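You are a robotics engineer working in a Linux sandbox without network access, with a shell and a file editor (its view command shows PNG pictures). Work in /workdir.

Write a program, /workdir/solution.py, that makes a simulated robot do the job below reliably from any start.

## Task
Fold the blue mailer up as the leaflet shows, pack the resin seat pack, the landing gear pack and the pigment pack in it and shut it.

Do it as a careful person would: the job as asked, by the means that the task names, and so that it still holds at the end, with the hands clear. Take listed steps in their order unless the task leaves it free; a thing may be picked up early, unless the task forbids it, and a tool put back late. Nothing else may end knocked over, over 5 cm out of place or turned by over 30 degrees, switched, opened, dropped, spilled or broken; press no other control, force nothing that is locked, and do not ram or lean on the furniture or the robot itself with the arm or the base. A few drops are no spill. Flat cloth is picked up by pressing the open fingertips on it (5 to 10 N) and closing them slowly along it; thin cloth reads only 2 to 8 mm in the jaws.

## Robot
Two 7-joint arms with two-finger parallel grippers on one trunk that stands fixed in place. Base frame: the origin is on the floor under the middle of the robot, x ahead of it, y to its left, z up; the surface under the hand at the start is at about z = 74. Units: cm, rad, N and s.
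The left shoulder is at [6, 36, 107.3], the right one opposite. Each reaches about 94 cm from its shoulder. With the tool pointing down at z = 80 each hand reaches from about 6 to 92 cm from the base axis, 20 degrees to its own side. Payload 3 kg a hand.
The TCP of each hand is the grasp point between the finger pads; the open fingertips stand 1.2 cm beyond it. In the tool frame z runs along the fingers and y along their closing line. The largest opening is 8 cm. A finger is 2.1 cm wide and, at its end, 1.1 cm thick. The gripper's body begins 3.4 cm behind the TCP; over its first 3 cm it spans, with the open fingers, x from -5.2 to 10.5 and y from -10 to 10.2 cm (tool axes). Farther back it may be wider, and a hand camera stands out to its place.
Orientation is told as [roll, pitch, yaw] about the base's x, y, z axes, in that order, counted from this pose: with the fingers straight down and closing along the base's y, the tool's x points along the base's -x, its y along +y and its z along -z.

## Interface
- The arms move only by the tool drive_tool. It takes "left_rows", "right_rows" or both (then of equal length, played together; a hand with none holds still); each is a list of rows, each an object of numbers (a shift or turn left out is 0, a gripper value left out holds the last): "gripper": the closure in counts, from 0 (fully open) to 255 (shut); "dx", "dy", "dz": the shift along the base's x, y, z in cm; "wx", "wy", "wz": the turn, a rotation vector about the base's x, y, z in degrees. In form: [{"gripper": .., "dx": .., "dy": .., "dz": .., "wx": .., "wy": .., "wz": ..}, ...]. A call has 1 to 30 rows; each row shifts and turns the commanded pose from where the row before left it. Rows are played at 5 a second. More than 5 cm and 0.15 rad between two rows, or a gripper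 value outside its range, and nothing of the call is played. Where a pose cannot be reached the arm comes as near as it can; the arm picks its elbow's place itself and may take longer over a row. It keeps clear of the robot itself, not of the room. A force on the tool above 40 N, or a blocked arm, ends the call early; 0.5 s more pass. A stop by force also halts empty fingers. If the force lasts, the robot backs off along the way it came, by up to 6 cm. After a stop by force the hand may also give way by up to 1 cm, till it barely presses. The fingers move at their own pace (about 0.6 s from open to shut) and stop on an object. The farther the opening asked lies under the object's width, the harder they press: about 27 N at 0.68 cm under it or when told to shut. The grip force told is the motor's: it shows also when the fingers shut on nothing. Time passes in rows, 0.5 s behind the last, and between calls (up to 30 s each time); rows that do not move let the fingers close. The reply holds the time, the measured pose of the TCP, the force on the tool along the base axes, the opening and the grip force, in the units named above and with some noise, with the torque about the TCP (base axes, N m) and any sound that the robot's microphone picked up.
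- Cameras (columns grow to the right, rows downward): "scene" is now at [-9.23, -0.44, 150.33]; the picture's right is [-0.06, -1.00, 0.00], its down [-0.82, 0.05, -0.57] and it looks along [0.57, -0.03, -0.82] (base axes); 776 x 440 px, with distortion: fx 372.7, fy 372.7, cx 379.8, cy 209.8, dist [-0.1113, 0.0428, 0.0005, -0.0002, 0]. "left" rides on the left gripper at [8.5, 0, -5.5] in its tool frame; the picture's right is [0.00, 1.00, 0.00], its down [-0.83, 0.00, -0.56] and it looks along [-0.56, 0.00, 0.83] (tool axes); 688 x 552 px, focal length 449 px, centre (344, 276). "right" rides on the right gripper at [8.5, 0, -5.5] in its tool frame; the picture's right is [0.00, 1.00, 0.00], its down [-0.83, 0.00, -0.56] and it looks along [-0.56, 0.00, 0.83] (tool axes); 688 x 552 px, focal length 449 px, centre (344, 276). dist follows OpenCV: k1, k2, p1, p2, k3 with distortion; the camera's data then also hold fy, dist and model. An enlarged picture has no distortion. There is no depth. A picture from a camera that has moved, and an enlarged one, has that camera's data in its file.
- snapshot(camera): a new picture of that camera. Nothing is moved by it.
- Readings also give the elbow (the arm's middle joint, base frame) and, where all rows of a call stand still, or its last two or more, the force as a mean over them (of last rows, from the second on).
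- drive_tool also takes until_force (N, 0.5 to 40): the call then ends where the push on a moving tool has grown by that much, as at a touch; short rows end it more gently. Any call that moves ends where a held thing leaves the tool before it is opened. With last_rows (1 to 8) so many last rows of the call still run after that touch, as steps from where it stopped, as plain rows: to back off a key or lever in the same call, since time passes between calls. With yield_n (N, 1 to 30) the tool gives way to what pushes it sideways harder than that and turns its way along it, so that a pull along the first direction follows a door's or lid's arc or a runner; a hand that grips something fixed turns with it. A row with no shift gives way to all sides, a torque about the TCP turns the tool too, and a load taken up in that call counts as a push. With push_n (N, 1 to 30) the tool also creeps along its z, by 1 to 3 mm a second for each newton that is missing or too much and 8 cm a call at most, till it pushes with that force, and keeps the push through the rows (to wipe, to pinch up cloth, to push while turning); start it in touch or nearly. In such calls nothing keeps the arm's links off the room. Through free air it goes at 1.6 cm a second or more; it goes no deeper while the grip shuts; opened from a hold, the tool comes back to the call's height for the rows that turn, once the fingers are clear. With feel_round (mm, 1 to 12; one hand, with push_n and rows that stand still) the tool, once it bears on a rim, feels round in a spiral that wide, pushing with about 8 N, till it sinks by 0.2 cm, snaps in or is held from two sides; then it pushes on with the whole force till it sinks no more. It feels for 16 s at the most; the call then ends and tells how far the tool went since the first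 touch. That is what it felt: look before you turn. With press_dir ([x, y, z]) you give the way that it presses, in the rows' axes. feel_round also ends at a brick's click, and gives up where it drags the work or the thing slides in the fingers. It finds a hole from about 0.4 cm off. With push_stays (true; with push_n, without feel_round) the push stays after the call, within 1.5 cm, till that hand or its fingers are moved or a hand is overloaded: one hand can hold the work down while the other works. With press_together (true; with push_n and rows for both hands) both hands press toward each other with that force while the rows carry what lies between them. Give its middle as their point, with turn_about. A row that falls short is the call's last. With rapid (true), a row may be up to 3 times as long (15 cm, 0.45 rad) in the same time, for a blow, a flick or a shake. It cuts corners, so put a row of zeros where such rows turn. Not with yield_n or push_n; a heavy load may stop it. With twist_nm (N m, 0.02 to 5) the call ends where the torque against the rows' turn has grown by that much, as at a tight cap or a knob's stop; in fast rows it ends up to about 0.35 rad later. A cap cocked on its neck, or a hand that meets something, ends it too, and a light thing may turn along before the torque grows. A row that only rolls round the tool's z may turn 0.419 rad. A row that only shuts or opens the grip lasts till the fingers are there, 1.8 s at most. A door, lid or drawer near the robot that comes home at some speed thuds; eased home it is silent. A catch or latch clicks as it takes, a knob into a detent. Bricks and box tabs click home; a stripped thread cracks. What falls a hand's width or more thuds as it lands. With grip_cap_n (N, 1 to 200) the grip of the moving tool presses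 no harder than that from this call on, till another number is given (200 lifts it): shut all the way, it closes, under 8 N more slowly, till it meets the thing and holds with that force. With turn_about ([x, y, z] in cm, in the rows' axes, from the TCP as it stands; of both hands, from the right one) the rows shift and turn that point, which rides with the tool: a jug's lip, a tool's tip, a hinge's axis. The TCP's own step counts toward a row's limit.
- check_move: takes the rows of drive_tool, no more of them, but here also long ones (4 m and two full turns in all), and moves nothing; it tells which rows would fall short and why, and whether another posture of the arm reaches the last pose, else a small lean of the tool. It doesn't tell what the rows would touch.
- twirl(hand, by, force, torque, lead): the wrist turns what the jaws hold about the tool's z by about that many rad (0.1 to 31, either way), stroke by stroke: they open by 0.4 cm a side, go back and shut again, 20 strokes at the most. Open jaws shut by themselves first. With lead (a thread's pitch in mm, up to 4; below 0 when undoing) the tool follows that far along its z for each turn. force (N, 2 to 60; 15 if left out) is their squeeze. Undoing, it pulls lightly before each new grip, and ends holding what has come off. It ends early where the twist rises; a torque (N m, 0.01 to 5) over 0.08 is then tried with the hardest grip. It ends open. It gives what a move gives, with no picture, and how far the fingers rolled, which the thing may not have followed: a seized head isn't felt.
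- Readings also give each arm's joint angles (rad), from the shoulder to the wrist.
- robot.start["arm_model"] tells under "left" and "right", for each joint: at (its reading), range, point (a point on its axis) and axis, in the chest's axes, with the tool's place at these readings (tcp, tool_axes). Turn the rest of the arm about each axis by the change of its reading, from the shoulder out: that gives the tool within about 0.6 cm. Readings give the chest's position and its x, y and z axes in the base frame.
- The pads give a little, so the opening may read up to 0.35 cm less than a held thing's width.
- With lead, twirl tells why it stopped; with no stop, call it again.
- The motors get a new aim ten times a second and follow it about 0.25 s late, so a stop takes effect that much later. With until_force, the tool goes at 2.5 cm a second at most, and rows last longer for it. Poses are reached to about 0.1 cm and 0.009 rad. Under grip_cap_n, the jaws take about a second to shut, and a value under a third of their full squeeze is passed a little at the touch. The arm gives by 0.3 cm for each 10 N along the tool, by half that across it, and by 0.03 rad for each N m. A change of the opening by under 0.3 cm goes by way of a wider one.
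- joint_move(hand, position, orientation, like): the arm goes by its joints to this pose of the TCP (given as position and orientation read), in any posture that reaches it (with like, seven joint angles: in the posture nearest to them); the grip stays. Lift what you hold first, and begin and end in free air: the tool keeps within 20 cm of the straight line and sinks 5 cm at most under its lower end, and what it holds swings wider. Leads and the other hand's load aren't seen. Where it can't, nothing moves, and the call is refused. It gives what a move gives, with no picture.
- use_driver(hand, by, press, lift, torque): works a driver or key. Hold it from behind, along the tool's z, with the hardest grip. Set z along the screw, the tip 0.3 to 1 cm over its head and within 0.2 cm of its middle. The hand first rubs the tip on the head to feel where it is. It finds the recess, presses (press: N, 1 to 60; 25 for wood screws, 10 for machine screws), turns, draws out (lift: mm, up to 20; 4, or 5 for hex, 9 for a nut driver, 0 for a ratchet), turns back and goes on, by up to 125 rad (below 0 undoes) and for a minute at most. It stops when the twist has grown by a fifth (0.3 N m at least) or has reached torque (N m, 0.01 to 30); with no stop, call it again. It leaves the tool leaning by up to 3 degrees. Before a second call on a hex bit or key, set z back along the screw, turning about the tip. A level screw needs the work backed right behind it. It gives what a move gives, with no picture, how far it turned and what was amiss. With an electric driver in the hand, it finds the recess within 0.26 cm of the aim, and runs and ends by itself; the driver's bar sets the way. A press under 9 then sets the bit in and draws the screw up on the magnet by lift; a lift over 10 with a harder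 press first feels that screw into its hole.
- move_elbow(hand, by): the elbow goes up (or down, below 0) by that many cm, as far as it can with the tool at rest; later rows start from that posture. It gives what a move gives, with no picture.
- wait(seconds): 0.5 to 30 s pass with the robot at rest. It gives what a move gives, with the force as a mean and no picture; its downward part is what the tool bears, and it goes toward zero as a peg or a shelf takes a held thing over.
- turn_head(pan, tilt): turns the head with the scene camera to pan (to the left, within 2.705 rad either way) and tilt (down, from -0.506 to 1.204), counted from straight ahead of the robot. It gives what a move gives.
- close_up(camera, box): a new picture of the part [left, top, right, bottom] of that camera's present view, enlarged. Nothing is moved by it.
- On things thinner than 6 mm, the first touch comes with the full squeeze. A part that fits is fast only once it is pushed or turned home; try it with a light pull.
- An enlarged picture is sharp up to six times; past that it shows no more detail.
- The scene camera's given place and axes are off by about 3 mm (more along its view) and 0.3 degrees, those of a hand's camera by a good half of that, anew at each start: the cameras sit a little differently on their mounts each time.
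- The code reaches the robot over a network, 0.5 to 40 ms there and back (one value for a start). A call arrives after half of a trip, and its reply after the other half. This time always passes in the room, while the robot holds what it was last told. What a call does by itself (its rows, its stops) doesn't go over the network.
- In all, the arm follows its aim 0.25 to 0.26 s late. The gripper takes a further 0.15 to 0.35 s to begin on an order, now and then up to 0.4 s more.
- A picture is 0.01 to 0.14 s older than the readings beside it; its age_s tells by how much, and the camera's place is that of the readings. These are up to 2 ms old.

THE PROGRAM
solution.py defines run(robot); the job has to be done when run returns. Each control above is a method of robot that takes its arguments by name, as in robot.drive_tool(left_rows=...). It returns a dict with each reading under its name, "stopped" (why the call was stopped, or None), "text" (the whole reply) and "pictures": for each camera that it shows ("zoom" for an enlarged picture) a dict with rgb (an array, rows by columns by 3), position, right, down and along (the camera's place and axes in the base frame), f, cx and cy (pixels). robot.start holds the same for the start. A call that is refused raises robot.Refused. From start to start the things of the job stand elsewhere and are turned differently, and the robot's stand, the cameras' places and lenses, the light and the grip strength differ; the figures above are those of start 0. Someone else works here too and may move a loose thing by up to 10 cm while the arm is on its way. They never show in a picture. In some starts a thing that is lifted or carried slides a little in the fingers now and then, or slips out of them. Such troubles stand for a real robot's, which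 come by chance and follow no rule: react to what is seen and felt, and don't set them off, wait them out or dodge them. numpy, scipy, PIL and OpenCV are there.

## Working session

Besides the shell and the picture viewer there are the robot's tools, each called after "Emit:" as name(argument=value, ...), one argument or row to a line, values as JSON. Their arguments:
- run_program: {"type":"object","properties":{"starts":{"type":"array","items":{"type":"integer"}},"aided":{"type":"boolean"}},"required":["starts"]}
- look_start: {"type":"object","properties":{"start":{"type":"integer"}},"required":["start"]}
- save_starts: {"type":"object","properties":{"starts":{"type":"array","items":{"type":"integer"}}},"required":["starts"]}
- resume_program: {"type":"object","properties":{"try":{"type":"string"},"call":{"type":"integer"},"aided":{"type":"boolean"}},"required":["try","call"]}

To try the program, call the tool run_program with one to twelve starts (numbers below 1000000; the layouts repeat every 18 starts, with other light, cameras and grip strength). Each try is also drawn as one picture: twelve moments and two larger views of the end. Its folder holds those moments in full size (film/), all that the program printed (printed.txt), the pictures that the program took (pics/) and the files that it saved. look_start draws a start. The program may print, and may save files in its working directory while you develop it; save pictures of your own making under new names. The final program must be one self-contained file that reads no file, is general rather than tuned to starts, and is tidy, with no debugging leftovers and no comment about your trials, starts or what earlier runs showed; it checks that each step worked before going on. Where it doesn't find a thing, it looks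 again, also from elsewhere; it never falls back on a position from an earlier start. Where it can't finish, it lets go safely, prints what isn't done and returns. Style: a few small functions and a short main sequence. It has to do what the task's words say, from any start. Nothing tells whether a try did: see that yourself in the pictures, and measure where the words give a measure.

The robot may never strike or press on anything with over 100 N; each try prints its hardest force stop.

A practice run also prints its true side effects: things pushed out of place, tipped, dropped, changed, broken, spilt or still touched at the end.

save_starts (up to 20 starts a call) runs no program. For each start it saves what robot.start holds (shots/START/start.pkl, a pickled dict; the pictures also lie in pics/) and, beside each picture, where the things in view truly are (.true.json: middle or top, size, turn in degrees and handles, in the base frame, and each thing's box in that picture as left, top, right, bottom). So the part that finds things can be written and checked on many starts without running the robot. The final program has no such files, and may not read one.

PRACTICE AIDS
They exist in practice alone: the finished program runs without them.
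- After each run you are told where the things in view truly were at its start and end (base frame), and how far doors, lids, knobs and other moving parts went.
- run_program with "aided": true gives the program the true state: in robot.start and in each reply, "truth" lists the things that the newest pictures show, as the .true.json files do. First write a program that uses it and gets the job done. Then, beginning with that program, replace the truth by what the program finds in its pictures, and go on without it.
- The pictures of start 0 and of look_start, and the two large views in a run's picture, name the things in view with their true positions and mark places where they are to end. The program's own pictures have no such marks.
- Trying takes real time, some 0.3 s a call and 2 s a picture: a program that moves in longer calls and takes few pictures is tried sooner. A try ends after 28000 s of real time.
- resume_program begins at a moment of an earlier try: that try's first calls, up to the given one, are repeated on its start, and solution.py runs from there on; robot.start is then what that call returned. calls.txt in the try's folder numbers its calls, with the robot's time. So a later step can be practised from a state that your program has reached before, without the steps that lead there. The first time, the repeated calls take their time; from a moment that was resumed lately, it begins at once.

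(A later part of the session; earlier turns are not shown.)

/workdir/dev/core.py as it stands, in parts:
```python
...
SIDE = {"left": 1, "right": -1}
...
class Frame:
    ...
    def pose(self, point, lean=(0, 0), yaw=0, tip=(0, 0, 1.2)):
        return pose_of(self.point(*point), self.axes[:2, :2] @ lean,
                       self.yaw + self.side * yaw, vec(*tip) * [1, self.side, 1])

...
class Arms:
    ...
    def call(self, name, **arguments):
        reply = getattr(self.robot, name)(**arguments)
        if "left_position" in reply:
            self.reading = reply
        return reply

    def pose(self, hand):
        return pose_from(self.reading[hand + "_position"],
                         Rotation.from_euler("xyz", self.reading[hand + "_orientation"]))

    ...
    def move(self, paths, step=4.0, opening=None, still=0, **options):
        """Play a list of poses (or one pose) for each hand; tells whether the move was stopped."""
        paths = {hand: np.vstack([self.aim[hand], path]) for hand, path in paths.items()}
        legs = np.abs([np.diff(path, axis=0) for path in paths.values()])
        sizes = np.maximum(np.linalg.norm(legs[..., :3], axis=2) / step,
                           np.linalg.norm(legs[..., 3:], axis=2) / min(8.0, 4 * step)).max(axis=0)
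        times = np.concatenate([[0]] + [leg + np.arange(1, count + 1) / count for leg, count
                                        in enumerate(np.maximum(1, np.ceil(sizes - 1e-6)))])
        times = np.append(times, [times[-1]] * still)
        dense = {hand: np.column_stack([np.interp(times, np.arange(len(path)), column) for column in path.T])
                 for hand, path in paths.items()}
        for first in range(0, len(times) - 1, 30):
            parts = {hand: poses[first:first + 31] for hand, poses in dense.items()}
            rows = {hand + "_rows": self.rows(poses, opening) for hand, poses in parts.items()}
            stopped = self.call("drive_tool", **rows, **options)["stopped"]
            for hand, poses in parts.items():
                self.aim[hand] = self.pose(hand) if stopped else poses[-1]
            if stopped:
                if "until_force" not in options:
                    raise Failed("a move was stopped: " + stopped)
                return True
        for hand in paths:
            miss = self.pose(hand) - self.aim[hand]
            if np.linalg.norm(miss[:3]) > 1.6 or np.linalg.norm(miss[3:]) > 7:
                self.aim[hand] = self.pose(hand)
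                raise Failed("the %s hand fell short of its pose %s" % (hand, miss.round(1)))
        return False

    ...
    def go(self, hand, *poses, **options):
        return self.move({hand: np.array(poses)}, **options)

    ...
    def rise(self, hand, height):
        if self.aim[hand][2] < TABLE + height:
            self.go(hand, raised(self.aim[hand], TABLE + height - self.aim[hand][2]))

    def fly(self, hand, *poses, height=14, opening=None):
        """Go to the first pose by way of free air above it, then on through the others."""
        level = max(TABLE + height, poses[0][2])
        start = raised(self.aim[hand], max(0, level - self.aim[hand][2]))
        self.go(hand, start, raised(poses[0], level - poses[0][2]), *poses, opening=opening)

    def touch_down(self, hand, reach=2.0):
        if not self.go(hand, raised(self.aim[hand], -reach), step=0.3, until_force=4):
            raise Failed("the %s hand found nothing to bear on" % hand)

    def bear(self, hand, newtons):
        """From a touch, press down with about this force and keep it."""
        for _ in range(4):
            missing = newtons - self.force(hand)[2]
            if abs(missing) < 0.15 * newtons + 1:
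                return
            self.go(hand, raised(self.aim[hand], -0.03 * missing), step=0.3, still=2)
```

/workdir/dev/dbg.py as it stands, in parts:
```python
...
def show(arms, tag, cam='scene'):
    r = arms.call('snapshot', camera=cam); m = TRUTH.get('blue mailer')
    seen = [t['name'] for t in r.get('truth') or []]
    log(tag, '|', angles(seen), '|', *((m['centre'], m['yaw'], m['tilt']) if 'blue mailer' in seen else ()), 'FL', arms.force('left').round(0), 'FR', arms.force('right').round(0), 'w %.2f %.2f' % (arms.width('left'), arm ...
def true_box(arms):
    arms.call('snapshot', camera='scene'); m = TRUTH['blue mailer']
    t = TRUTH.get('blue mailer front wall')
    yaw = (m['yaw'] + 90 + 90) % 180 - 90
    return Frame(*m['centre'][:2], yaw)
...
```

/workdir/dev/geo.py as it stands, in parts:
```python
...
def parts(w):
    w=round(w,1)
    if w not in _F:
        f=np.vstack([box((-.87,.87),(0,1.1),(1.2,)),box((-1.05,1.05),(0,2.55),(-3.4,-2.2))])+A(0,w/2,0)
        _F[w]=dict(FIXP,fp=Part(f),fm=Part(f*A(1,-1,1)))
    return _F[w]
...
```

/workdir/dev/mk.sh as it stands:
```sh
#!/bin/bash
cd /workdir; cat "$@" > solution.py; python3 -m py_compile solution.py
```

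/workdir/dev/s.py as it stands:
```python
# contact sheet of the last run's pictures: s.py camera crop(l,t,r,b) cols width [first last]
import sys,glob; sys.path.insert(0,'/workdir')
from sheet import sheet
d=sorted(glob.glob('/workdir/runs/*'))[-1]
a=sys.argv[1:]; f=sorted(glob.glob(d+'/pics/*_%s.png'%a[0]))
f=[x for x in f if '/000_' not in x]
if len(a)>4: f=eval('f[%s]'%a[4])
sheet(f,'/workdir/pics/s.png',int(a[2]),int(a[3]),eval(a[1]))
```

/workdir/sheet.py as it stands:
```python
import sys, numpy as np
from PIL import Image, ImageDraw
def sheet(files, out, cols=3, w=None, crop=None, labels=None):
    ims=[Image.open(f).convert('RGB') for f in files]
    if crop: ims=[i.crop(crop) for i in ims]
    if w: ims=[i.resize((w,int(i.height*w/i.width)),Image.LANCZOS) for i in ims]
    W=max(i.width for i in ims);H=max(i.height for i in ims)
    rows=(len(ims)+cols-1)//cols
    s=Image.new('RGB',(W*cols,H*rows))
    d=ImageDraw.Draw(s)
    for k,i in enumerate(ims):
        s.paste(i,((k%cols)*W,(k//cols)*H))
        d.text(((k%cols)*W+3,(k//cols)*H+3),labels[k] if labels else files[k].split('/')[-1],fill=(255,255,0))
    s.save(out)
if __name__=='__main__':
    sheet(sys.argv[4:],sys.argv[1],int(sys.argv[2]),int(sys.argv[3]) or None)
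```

```bash
cd /workdir; d=$(ls -d runs/*|tail -1); cat $d/log.txt | cut -c1-300; tail -1 $d/calls.txt
```

```text
3 on | B=25 F=138 Lbe=-2 Lfe=-6 Rfe=-6 | [47.3, 15.2, 74.1] -84.0 0 FL [ 6. -2. 20.] FR [-5.  2.  9.] w 0.01 7.98
5 waited | B=25 F=138 Lbe=-2 Lfe=-6 Rfe=-6 | [47.3, 15.2, 74.1] -84.0 0 FL [ 5. -0. 21.] FR [-4.  1.  8.] w 0.01 7.98
7 off | B=25 F=82 Lbe=-2 | [47.3, 15.2, 74.1] -84.0 0 FL [ 5. -1. 21.] FR [ 1. -1. -0.] w 0.01 7.98
9 off later | B=25 F=82 Lbe=-2 | [47.2, 15.2, 74.1] -84.0 0 FL [ 4. -0. 21.] FR [-0. -0.  0.] w 0.01 7.98
18 cycled | B=24 F=82 Lbe=-2 | [47.2, 15.2, 74.1] -84.0 0 FL [ 2. -1. 22.] FR [ 1. -0.  0.] w 0.01 7.98
20 on152 | B=24 F=141 Lbe=-2 Lfe=-12 Rfe=-12 | [47.2, 15.2, 74.1] -84.0 0 FL [ 4. -1. 21.] FR [-8. -0. 13.] w 0.01 7.98
22 off | B=24 F=83 Lbe=-2 | [47.2, 15.2, 74.1] -84.0 0 FL [ 2.  0. 22.] FR [ 1.  0. -0.] w 0.01 7.98
24 on158 | B=24 F=143 Lbe=-2 Lfe=-17 Rfe=-17 | [47.3, 15.2, 74.1] -83.0 0 FL [ 5.  0. 21.] FR [-13.  -6.  21.] w 0.01 7.98
26 off | B=24 F=84 Lbe=-2 Lfe=-5 Rfe=-5 | [47.3, 15.2, 74.1] -83.0 0 FL [ 3.  0. 22.] FR [-0.  0. -0.] w 0.01 7.98
28 on164 | B=23 F=146 Lbe=-2 Lfe=-24 Rfe=-24 | [47.3, 15.2, 74.1] -83.0 0 FL [ 6.  1. 20.] FR [-16.  -7.  25.] w 0.01 7.98
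30 off | B=23 F=85 Lbe=-2 Lfe=-10 Rfe=-10 | [47.3, 15.2, 74.1] -83.0 0 FL [ 2.  2. 22.] FR [-1.  0.  0.] w 0.01 7.98
88 158.4 s snapshot
```

```bash
cd /workdir
cat > dev/m3.py <<'E'
def main(arms):
    box = true_box(arms)
    arms.rise('left', 22)
    arms.go('right', arms.aim['right'] + [-2, 0, 2, 0, 0, 0])
    arms.fly('right', box.pose((0, -19.3, 1.8), lean=(0, -12), yaw=90), opening=6, height=14); arms.touch_down('right'); arms.bear('right', 25); show(arms, 'held')
    def lid(a, r=19.0, y=2):
        t = np.radians(a); lean = np.interp(a, [60, 120], [0, 24])
        if a < 80: return box.pose((5.15 + 20.85 * np.cos(t), y, .15 + 20.85 * np.sin(t)), lean=(lean, 0), tip=(.9, 0, -.8))
        return box.pose((5.15 + r * np.cos(t) + .15 * np.sin(t), y, .15 + r * np.sin(t) - .15 * np.cos(t)), lean=(lean, 0), tip=(.9, 0, 1.2))
    def sweep(a, b): arms.go('left', *[lid(c) for c in np.linspace(a, b, 2 + int(abs(a - b) / 8))], step=2, still=2)
    arms.fly('left', lid(20) + [1.5, 0, 0, 0, 0, 0], opening=0, height=20); show(arms, 'behind')
    last = 20
    for a in (45, 90, 133):
        sweep(last, a); show(arms, 'lid%d' % a); last = a
    for hold in (0, 5, 25, 30):
        arms.go('left', lid(133, 5.0), step=2, still=2); show(arms, 'slid')
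        arms.touch_down('left'); arms.bear('left', 18); show(arms, 'pressed')
        if hold: arms.call('wait', seconds=hold)
        arms.go('left', lid(133, 5), lid(133), step=2); sweep(133, 65); show(arms, 'rest after %d' % hold)
        if hold < 30: sweep(65, 133)
    arms.go('left', lid(65) + [1, 0, 4, 0, 0, 0]); show(arms, 'done')
E
dev/mk.sh dev/core.py dev/dbg.py dev/m3.py
```

```text
(no output)
```

Emit:
resume_program(
  try="033_start13",
  call=88,
  aided=true,
)

```text
start 13: the program ran to its end; ended at 206 s after 31 calls; force stops 0; side effects: mailer flap is still touched; mailer right inner is still touched; mailer left inner is still touched; picture: runs/034_start13/film.png
truly, at the start (base frame, cm): blue mailer middle [53.3, 16.5, 74.1], turned -83.0 degrees; resin seat pack middle [51.8, -32.4, 75.2], turned 169.0 degrees; blue mailer inside top [53.7, 16.5, 74.3], turned -83.0 degrees; landing gear pack middle [52.7, -25.3, 75.2], turned 172.0 degrees; pigment pack middle [53.7, -18.2, 75.2], turned 175.0 degrees; spares tray middle [52.7, -25.3, 74.4], turned 172.0 degrees; blue mailer left outer wall middle [51.7, 29.1, 74.1], turned to -0.0 degrees (shut 90.0, open 0.0); blue mailer front wall middle [45.4, 15.4, 74.1], turned to 0.0 degrees (shut 90.0, open 0.0); blue mailer left front ear middle [44.0, 27.1, 74.1], turned to -0.0 degrees (shut 90.0, open 0.0); blue mailer left wall top middle [51.3, 32.3, 74.1], turned to -0.0 degrees (shut 90.0, open 0.0); blue mailer left back ear middle [59.7, 29.1, 74.1], turned to 0.0 degrees (shut 90.0, open 0.0); blue mailer back wall middle [61.3, 17.5, 74.1], turned to -0.0 degrees (shut 90.0, open 0.0); blue mailer left inner wall middle [50.9, 35.5, 74.1], turned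 to -0.0 degrees (shut 90.0, open 0.0); blue mailer right inner wall middle [55.8, -2.5, 74.1], turned to -0.0 degrees (shut 90.0, open 0.0); blue mailer right front ear middle [47.0, 3.8, 74.1], turned to -0.0 degrees (shut 90.0, open 0.0); blue mailer right outer wall middle [55.0, 3.8, 74.1], turned to -0.0 degrees (shut 90.0, open 0.0)
truly, at the end (base frame, cm): blue mailer middle [33.9, 8.9, 74.1], turned -49.0 degrees; resin seat pack middle [51.8, -32.4, 75.2], turned 169.0 degrees; blue mailer inside top [34.2, 9.1, 74.3], turned -49.0 degrees; landing gear pack middle [52.7, -25.3, 75.2], turned 172.0 degrees; pigment pack middle [53.7, -18.2, 75.2], turned 175.0 degrees; blue mailer right inner wall middle [46.5, -5.5, 74.1], turned to 0.3 degrees (shut 90.0, open 0.0); blue mailer right wall top middle [44.4, -3.2, 74.2], turned to -0.0 degrees (shut 90.0, open 0.0); blue mailer right outer wall middle [42.3, -0.7, 74.2], turned to -0.5 degrees (shut 90.0, open 0.0); blue mailer right back ear middle [46.2, 4.1, 76.8], turned to -1.0 degrees (shut 90.0, open 0.0); blue mailer back wall middle [38.5, 12.9, 76.9], turned to 69.9 degrees (shut 90.0, open 0.0); blue mailer lid middle [40.5, 14.7, 84.3], turned to -0.0 degrees (shut 90.0, open 0.0); blue mailer right front ear middle [37.2, -3.8, 76.9], turned to -9.7 degrees (shut 90.0, open 0.0); blue mailer right lid wing middle [47.6, 6.6, 84.4], turned to 0.0 degrees (shut 90.0, open 0.0); blue mailer tuck flap middle [43.7, 17.6, 88.8], turned to -73.0 degrees (shut 90.0, open 0.0); blue mailer left lid wing middle [33.4, 22.9, 84.2], turned to 0.0 degrees (shut 90.0, open 0.0); blue mailer left back ear middle [30.7, 21.7, 76.7], turned to -1.0 degrees (shut 90.0, open 0.0)
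truly, parts that move: blue mailer left outer wall turns from 90 (shut) to 0 (open) degrees: -0 at the start, -0 to 0.7 on the way, 0.1 at the end; blue mailer front wall turns from 90 (shut) to 0 (open) degrees: 0 at the start, 0 to 146 on the way, 83.1 at the end; blue mailer left front ear turns from 90 (shut) to 0 (open) degrees: -0 at the start, -25 to -0 on the way, -9.7 at the end; blue mailer left wall top turns from 90 (shut) to 0 (open) degrees: -0 at the start, -0.1 to -0 on the way, -0.1 at the end; blue mailer left back ear turns from 90 (shut) to 0 (open) degrees: 0 at the start, -3.2 to 0 on the way, -1 at the end; blue mailer back wall turns from 90 (shut) to 0 (open) degrees: -0 at the start, -0 to 133.7 on the way, 69.9 at the end; blue mailer left inner wall turns from 90 (shut) to 0 (open) degrees: -0 at the start, -0 to -0 on the way, -0 at the end; blue mailer right inner wall turns from 90 (shut) to 0 (open) degrees: -0 at the start, -0 to 1.4 on the way, 0.3 at the end
```

```bash
cd /workdir; d=$(ls -d runs/*|tail -1); cat $d/log.txt | cut -c1-300; tail -1 $d/calls.txt; python3 dev/s.py scene "(200,40,500,300)" 4 300 2:10
```

```text
8 held | B=28 F=83 Lfe=-10 Rfe=-10 | [47.0, 15.4, 74.2] -83.0 0 FL [-0. -1. -0.] FR [-4. -3. 21.] w 0.01 5.98
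10 behind | B=26 F=83 Rfe=-10 | [46.8, 15.4, 74.2] -83.0 0 FL [5. 2. 2.] FR [-4. -4. 22.] w 0.01 5.98
12 lid45 | B=42 F=83 Rfe=-10 | [46.2, 15.2, 74.2] -81.0 0 FL [ 0.  0. -0.] FR [-5. -3. 20.] w 0.01 5.96
14 lid90 | B=83 Rfe=-10 lid=7 | [46.2, 15.2, 74.2] -81.0 0 FL [0. 1. 0.] FR [-6. -4. 22.] w 0.01 5.97
16 lid133 | B=128 F=83 Rfe=-10 lid=7 | [46.2, 15.2, 74.1] -81.0 0 FL [-0.  0.  0.] FR [-5. -3. 21.] w 0.01 5.97
18 slid | B=134 F=83 Rfe=-10 | [46.2, 15.2, 74.1] -82.0 0 FL [1. 0. 4.] FR [-5. -3. 21.] w 0.01 5.96
24 pressed | B=118 F=83 Rfe=-10 lid=2 | [44.0, 14.8, 74.1] -76.0 0 FL [1. 0. 3.] FR [-0. -0.  1.] w 0.01 6.00
27 rest after 0 | B=70 F=83 Rfe=-10 | [38.4, 12.3, 74.1] -60.0 0 FL [-1. -0.  0.] FR [-2.  0.  2.] w 0.01 6.00
30 slid | B=85 Rfe=-10 lid=-2 tuck flap=-133 | [35.9, 10.6, 74.1] -56.0 0 FL [1. 1. 4.] FR [-1. -0.  2.] w 0.01 6.02
31 FAILED the left hand found nothing to bear on
31 ["left joints allow a turn about the tool's z of: [4.712, -2.269]"] [0.202, 0.55, 0.14, 2.159, 0.147, 0.82, 0.339] [0.248, 0.602, 0.33, 2.262, 0.04, 0.223, -1.222] [50.09 17.46 76.49 23.83  2.92  6.99] [ 49.87  -4.17  75.7    1.52 -11.88  97.29] [-1.5 -0.1 -0.6] [-0.3  0.1  1.3]
119 205.8 s drive_tool
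```

```bash
cd /workdir; python3 - <<'E'
s=open('dev/core.py').read()
s=s.replace('''            for hand, poses in parts.items():
                self.aim[hand] = self.pose(hand) if stopped else poses[-1]
            if stopped:
''','''            self.aim.update({hand: poses[-1] for hand, poses in parts.items()})
            if stopped:
                self.aim = {hand: self.pose(hand) for hand in SIDE}
''')
s=s.replace("        for _ in range(4):\n            missing","        for _ in range(6):\n            missing")
open('dev/core.py','w').write(s)
s=open('dev/m3.py').read()
s=s.replace("arms.touch_down('left'); arms.bear('left', 18)","arms.bear('left', 18)").replace("lid(20) + [1.5,","lid(20) + [2.5,")
open('dev/m3.py','w').write(s)
E
dev/mk.sh dev/core.py dev/dbg.py dev/m3.py
```

```text
(no output)
```

Emit:
resume_program(
  try="033_start13",
  call=88,
  aided=true,
)

```text
start 13: the program ran to its end; ended at 327 s after 72 calls; force stops 0; side effects: mailer right inner is still touched; picture: runs/035_start13/film.png
truly, at the start (base frame, cm): blue mailer middle [53.3, 16.5, 74.1], turned -83.0 degrees; resin seat pack middle [51.8, -32.4, 75.2], turned 169.0 degrees; blue mailer inside top [53.7, 16.5, 74.3], turned -83.0 degrees; landing gear pack middle [52.7, -25.3, 75.2], turned 172.0 degrees; pigment pack middle [53.7, -18.2, 75.2], turned 175.0 degrees; spares tray middle [52.7, -25.3, 74.4], turned 172.0 degrees; blue mailer left outer wall middle [51.7, 29.1, 74.1], turned to -0.0 degrees (shut 90.0, open 0.0); blue mailer front wall middle [45.4, 15.4, 74.1], turned to 0.0 degrees (shut 90.0, open 0.0); blue mailer left front ear middle [44.0, 27.1, 74.1], turned to -0.0 degrees (shut 90.0, open 0.0); blue mailer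 left wall top middle [51.3, 32.3, 74.1], turned to -0.0 degrees (shut 90.0, open 0.0); blue mailer left back ear middle [59.7, 29.1, 74.1], turned to 0.0 degrees (shut 90.0, open 0.0); blue mailer back wall middle [61.3, 17.5, 74.1], turned to -0.0 degrees (shut 90.0, open 0.0); blue mailer left inner wall middle [50.9, 35.5, 74.1], turned to -0.0 degrees (shut 90.0, open 0.0); blue mailer right inner wall middle [55.8, -2.5, 74.1], turned to -0.0 degrees (shut 90.0, open 0.0); blue mailer right front ear middle [47.0, 3.8, 74.1], turned to -0.0 degrees (shut 90.0, open 0.0); blue mailer right outer wall middle [55.0, 3.8, 74.1], turned to -0.0 degrees (shut 90.0, open 0.0)
truly, at the end (base frame, cm): blue mailer middle [44.9, 15.0, 74.2], turned -77.0 degrees; resin seat pack middle [51.8, -32.4, 75.2], turned 169.0 degrees; blue mailer inside top [45.3, 15.1, 74.3], turned -77.0 degrees; landing gear pack middle [52.7, -25.3, 75.2], turned 172.0 degrees; pigment pack middle [53.7, -18.2, 75.2], turned 175.0 degrees; blue mailer right inner wall middle [49.1, -3.7, 74.1], turned to 0.3 degrees (shut 90.0, open 0.0); blue mailer right wall top middle [48.4, -0.6, 74.1], turned to -0.3 degrees (shut 90.0, open 0.0); blue mailer right outer wall middle [47.7, 2.6, 74.2], turned to -0.0 degrees (shut 90.0, open 0.0); blue mailer right back ear middle [53.0, 4.8, 76.9], turned to -0.8 degrees (shut 90.0, open 0.0); blue mailer right front ear middle [41.7, 2.3, 76.8], turned to -9.5 degrees (shut 90.0, open 0.0); blue mailer tuck flap middle [52.7, 16.8, 92.2], turned to -0.2 degrees (shut 90.0, open 0.0); blue mailer right lid wing middle [54.0, 6.0, 84.8], turned to 0.0 degrees (shut 90.0, open 0.0); blue mailer lid middle [51.6, 16.5, 84.8], turned to 1.4 degrees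 (shut 90.0, open 0.0); blue mailer left lid wing middle [49.3, 27.1, 84.8], turned to 0.0 degrees (shut 90.0, open 0.0); blue mailer back wall middle [50.4, 16.2, 77.0], turned to 80.0 degrees (shut 90.0, open 0.0); blue mailer front wall middle [39.5, 13.8, 77.0], turned to 83.2 degrees (shut 90.0, open 0.0)
truly, parts that move: blue mailer left outer wall turns from 90 (shut) to 0 (open) degrees: -0 at the start, -0 to 0.3 on the way, 0.1 at the end; blue mailer front wall turns from 90 (shut) to 0 (open) degrees: 0 at the start, 0 to 85.3 on the way, 83.2 at the end; blue mailer left front ear turns from 90 (shut) to 0 (open) degrees: -0 at the start, -9.7 to -0 on the way, -9.7 at the end; blue mailer left wall top turns from 90 (shut) to 0 (open) degrees: -0 at the start, -0.1 to -0 on the way, -0.1 at the end; blue mailer left back ear turns from 90 (shut) to 0 (open) degrees: 0 at the start, -9.7 to 0 on the way, -0.9 at the end; blue mailer back wall turns from 90 (shut) to 0 (open) degrees: -0 at the start, -0 to 141 on the way, 80 at the end; blue mailer left inner wall turns from 90 (shut) to 0 (open) degrees: -0 at the start, -0 to -0 on the way, -0 at the end; blue mailer right inner wall turns from 90 (shut) to 0 (open) degrees: -0 at the start, -0 to 0.4 on the way, 0.3 at the end
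```

```bash
cd /workdir; d=$(ls -d runs/*|tail -1); cat $d/log.txt | cut -c1-300; tail -1 $d/calls.txt; python3 dev/s.py scene "(200,40,500,300)" 4 300 2:10
```

```text
8 held | B=28 F=83 Lfe=-10 Rfe=-10 | [47.0, 15.3, 74.2] -83.0 0 FL [1. 0. 0.] FR [-4. -5. 23.] w 0.01 6.00
10 behind | B=28 F=83 Rfe=-10 | [47.0, 15.3, 74.2] -83.0 0 FL [ 0.  0. -0.] FR [-4. -5. 22.] w 0.01 6.00
12 lid45 | B=43 F=83 Rfe=-10 | [46.7, 15.2, 74.2] -82.0 0 FL [3. 1. 3.] FR [-4. -4. 24.] w 0.01 6.00
14 lid90 | B=82 Rfe=-10 lid=9 | [46.7, 15.2, 74.2] -82.0 0 FL [1. 0. 0.] FR [-5. -4. 24.] w 0.01 6.00
16 lid133 | B=126 F=83 Rfe=-10 lid=8 | [46.7, 15.2, 74.1] -82.0 0 FL [-0. -0.  1.] FR [-4. -4. 23.] w 0.01 6.00
18 slid | B=127 F=83 Rfe=-10 | [46.7, 15.3, 74.1] -82.0 0 FL [2. 1. 1.] FR [-4. -4. 23.] w 0.01 5.99
25 pressed | B=141 F=83 Lbe=-10 Rbe=-10 Rfe=-10 | [46.7, 15.3, 74.1] -82.0 0 FL [ 3.  1. 13.] FR [-4. -4. 23.] w 0.01 6.00
28 rest after 0 | B=80 F=83 Rfe=-10 | [45.9, 15.2, 74.2] -80.0 0 FL [ 0. -0.  0.] FR [-4. -1. 24.] w 0.01 5.99
31 slid | B=121 F=83 Rfe=-10 | [46.0, 15.2, 74.2] -81.0 0 FL [2. 1. 0.] FR [-3. -1. 23.] w 0.01 5.99
38 pressed | B=138 F=83 Lbe=-4 Rbe=-4 Rfe=-10 | [46.0, 15.2, 74.1] -80.0 0 FL [ 2. -1. 11.] FR [-2.  0. 23.] w 0.01 6.00
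42 rest after 5 | B=80 F=83 Rfe=-10 | [45.4, 15.1, 74.2] -79.0 0 FL [-0.  1. -1.] FR [-2.  0. 22.] w 0.01 6.00
45 slid | B=118 F=83 Rfe=-10 lid=2 | [45.4, 15.1, 74.2] -79.0 0 FL [ 2. -0. -1.] FR [-3. -0. 23.] w 0.01 6.00
52 pressed | B=135 F=83 Rfe=-10 | [45.4, 15.1, 74.1] -79.0 0 FL [1. 1. 8.] FR [-2.  0. 21.] w 0.01 6.00
56 rest after 25 | B=80 F=83 Rfe=-10 | [45.1, 15.0, 74.2] -78.0 0 FL [-1.  0. -1.] FR [-2.  1. 22.] w 0.01 5.96
59 slid | B=116 F=83 Rfe=-10 lid=3 | [45.1, 15.1, 74.2] -78.0 0 FL [ 1. -0. -1.] FR [-3.  0. 22.] w 0.01 5.96
66 pressed | B=132 F=83 Rfe=-10 | [45.1, 15.1, 74.1] -78.0 0 FL [ 2. -0.  8.] FR [-2. -1. 21.] w 0.01 5.96
70 rest after 30 | B=80 F=83 Rfe=-10 | [44.9, 15.0, 74.2] -77.0 0 FL [-0.  0. -0.] FR [-2. -0. 22.] w 0.01 5.96
72 done | B=80 F=83 Rfe=-10 | [44.9, 15.0, 74.2] -77.0 0 FL [ 0.  0. -0.] FR [-3.  0. 23.] w 0.01 5.96
160 327.4 s snapshot
```

```bash
cd /workdir; ls; ls dev
```

```text
__pycache__
dev
pics
runs
sheet.py
shots
solution.py
start0
c1.py
c2.py
c3.py
c4.py
c5.py
c6.py
chk.py
core.py
dbg.py
e1.py
e2.py
e3.py
e4.py
e5.py
e6.py
e7.py
geo.py
kin.py
lib.py
m1.py
m2.py
m3.py
m4.py
m5.py
m6.py
m7.py
mk.sh
s.py
t.py
top.py
view.py
```

```bash
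cd /workdir; cat dev/core.py dev/dbg.py
```

```text
import numpy as np
import cv2
from scipy.spatial.transform import Rotation

TABLE = 74.0
SIDE = {"left": 1, "right": -1}
OTHER = {"left": "right", "right": "left"}
DOWN = np.diag([-1.0, 1.0, -1.0])


class Failed(Exception):
    """A step did not work."""


# ---------------------------------------------------------------- poses
# A pose is [x, y, z, lean toward x, lean toward y, yaw], in cm and degrees.

def vec(*values):
    return np.array(values, float)


def turn_z(degrees):
    return Rotation.from_euler("z", degrees, degrees=True).as_matrix()


def axes(pose):
    lean = Rotation.from_rotvec([-pose[4], pose[3], 0], degrees=True).as_matrix()
    return lean @ turn_z(pose[5]) @ DOWN


def pose_of(point, lean=(0, 0), yaw=0, tip=(0, 0, 1.2)):
    """The pose that puts the tool's point `tip` at `point`."""
    pose = vec(*point, *lean, yaw)
    pose[:3] -= axes(pose) @ tip
    return pose


def pose_from(position, turn):
    up = turn.apply([0, 0, 1])
    lean = up[:2] / np.sinc(np.arccos(min(up[2], 1)) / np.pi)
    spin = Rotation.from_rotvec([lean[1], -lean[0], 0]) * turn
    return vec(*position, *np.degrees(lean), spin.as_rotvec(degrees=True)[2])


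def closure(opening):
    return float(np.clip(255 * (1 - opening / 8), 0, 255))


class Frame:
    """A level frame on the table; with side -1 it is mirrored left to right."""

    def __init__(self, x, y, yaw, side=1):
        self.origin, self.yaw, self.side = vec(x, y, TABLE), yaw, side
        self.axes = turn_z(yaw) @ np.diag([1, side, 1])

    def mirrored(self, hand):
        return Frame(*self.origin[:2], self.yaw, SIDE[hand])

    def point(self, *local):
        return self.origin + self.axes @ local

    def local(self, point):
        return (point - self.origin) @ self.axes

    def pose(self, point, lean=(0, 0), yaw=0, tip=(0, 0, 1.2)):
        return pose_of(self.point(*point), self.axes[:2, :2] @ lean,
                       self.yaw + self.side * yaw, vec(*tip) * [1, self.side, 1])

    def pitched(self, pose, degrees, x, z):
        """The pose turned about the frame's cross line through (x, z), its top toward +x."""
        turn, pivot = Rotation.from_rotvec(turn_z(self.yaw)[:, 1] * degrees, degrees=True), self.point(x, 0, z)
        return pose_from(pivot + turn.apply(pose[:3] - pivot), turn * Rotation.from_matrix(axes(pose) @ DOWN))


def raised(pose, height):
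    return pose + [0, 0, height, 0, 0, 0]


# ---------------------------------------------------------------- arms

class Arms:
    """Drives the hands through absolute poses and keeps the latest readings."""

    def __init__(self, robot):
        self.robot, self.reading = robot, robot.start
        self.aim = {hand: self.pose(hand) for hand in SIDE}

    def call(self, name, **arguments):
        reply = getattr(self.robot, name)(**arguments)
        if "left_position" in reply:
            self.reading = reply
        return reply

    def pose(self, hand):
        return pose_from(self.reading[hand + "_position"],
                         Rotation.from_euler("xyz", self.reading[hand + "_orientation"]))

    def force(self, hand):
        return vec(*self.reading[hand + "_force"])

    def width(self, hand):
        return self.reading[hand + "_width"]

    def move(self, paths, step=4.0, opening=None, still=0, **options):
        """Play a list of poses (or one pose) for each hand; tells whether the move was stopped."""
        paths = {hand: np.vstack([self.aim[hand], path]) for hand, path in paths.items()}
        legs = np.abs([np.diff(path, axis=0) for path in paths.values()])
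        sizes = np.maximum(np.linalg.norm(legs[..., :3], axis=2) / step,
                           np.linalg.norm(legs[..., 3:], axis=2) / min(8.0, 4 * step)).max(axis=0)
        times = np.concatenate([[0]] + [leg + np.arange(1, count + 1) / count for leg, count
                                        in enumerate(np.maximum(1, np.ceil(sizes - 1e-6)))])
        times = np.append(times, [times[-1]] * still)
        dense = {hand: np.column_stack([np.interp(times, np.arange(len(path)), column) for column in path.T])
                 for hand, path in paths.items()}
        for first in range(0, len(times) - 1, 30):
            parts = {hand: poses[first:first + 31] for hand, poses in dense.items()}
            rows = {hand + "_rows": self.rows(poses, opening) for hand, poses in parts.items()}
            stopped = self.call("drive_tool", **rows, **options)["stopped"]
            self.aim.update({hand: poses[-1] for hand, poses in parts.items()})
            if stopped:
                self.aim = {hand: self.pose(hand) for hand in SIDE}
                if "until_force" not in options:
                    raise Failed("a move was stopped: " + stopped)
                return True
        for hand in paths:
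            miss = self.pose(hand) - self.aim[hand]
            if np.linalg.norm(miss[:3]) > 1.6 or np.linalg.norm(miss[3:]) > 7:
                self.aim[hand] = self.pose(hand)
                raise Failed("the %s hand fell short of its pose %s" % (hand, miss.round(1)))
        return False

    @staticmethod
    def rows(poses, opening):
        rows = []
        for before, after in zip(poses, poses[1:]):
            turn = Rotation.from_matrix(axes(after) @ axes(before).T).as_rotvec(degrees=True)
            rows.append(dict(zip(("dx", "dy", "dz", "wx", "wy", "wz"), map(float, [*(after - before)[:3], *turn]))))
            if opening is not None:
                rows[-1]["gripper"] = closure(opening)
        return rows

    def go(self, hand, *poses, **options):
        return self.move({hand: np.array(poses)}, **options)

    def grip(self, hand, opening, **options):
        self.go(hand, self.aim[hand], opening=opening, **options)

    def rise(self, hand, height):
        if self.aim[hand][2] < TABLE + height:
            self.go(hand, raised(self.aim[hand], TABLE + height - self.aim[hand][2]))

    def fly(self, hand, *poses, height=14, opening=None):
        """Go to the first pose by way of free air above it, then on through the others."""
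        level = max(TABLE + height, poses[0][2])
        start = raised(self.aim[hand], max(0, level - self.aim[hand][2]))
        self.go(hand, start, raised(poses[0], level - poses[0][2]), *poses, opening=opening)

    def touch_down(self, hand, reach=2.0):
        if not self.go(hand, raised(self.aim[hand], -reach), step=0.3, until_force=4):
            raise Failed("the %s hand found nothing to bear on" % hand)

    def bear(self, hand, newtons):
        """From a touch, press down with about this force and keep it."""
        for _ in range(6):
            missing = newtons - self.force(hand)[2]
            if abs(missing) < 0.15 * newtons + 1:
                return
            self.go(hand, raised(self.aim[hand], -0.03 * missing), step=0.3, still=2)


LOG = open('log.txt', 'w')
np.set_printoptions(precision=2, suppress=True, linewidth=200)
TRUTH = {}
NCALL = [0]
_call = Arms.call
def _counted(self, name, **k):
    NCALL[0] += 1
    r = _call(self, name, **k)
    for t in r.get('truth') or []: TRUTH[t['name']] = t
    return r
Arms.call = _counted
def log(*a): print(NCALL[0], *a, file=LOG, flush=True)
SHORT = {'front wall':'F','back wall':'B','lid':'lid','outer wall':'o','wall top':'t','inner wall':'i','front ear':'fe','back ear':'be','lid wing':'w'}
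def angles(names=None):
    out = []
    for k, t in TRUTH.items():
        if 'now' in t and (names is None or k in names) and abs(t['now']) > 1.5:
            k = k.replace('blue mailer ', ''); s = ''
            for p in ('left ', 'right '):
                if k.startswith(p): s = p[0].upper(); k = k[len(p):]
            out.append('%s%s=%d' % (s, SHORT.get(k, k), round(t['now'])))
    return ' '.join(sorted(out))
def show(arms, tag, cam='scene'):
    r = arms.call('snapshot', camera=cam); m = TRUTH.get('blue mailer')
    seen = [t['name'] for t in r.get('truth') or []]
    log(tag, '|', angles(seen), '|', *((m['centre'], m['yaw'], m['tilt']) if 'blue mailer' in seen else ()), 'FL', arms.force('left').round(0), 'FR', arms.force('right').round(0), 'w %.2f %.2f' % (arms.width('left'), arms.width('right')))
def true_box(arms):
    arms.call('snapshot', camera='scene'); m = TRUTH['blue mailer']
    t = TRUTH.get('blue mailer front wall')
    yaw = (m['yaw'] + 90 + 90) % 180 - 90
    return Frame(*m['centre'][:2], yaw)
def guarded(fn, robot):
    arms = Arms(robot)
    try: fn(arms)
    except Failed as e:
        log('FAILED', e); log([l for l in arms.reading['text'].split('\n') if not l.startswith(('left_','right_','time','chest','head','truth'))][:4], arms.reading['left_joint angles'], arms.reading['right_joint angles'], arms.pose('left'), arms.pose('right'), arms.force('left'), arms.force('right'))
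def run(robot): guarded(main, robot)
def said(arms): log([l for l in arms.reading['text'].split('\n') if not l.startswith(('left','right','time','chest','head','truth'))])
```

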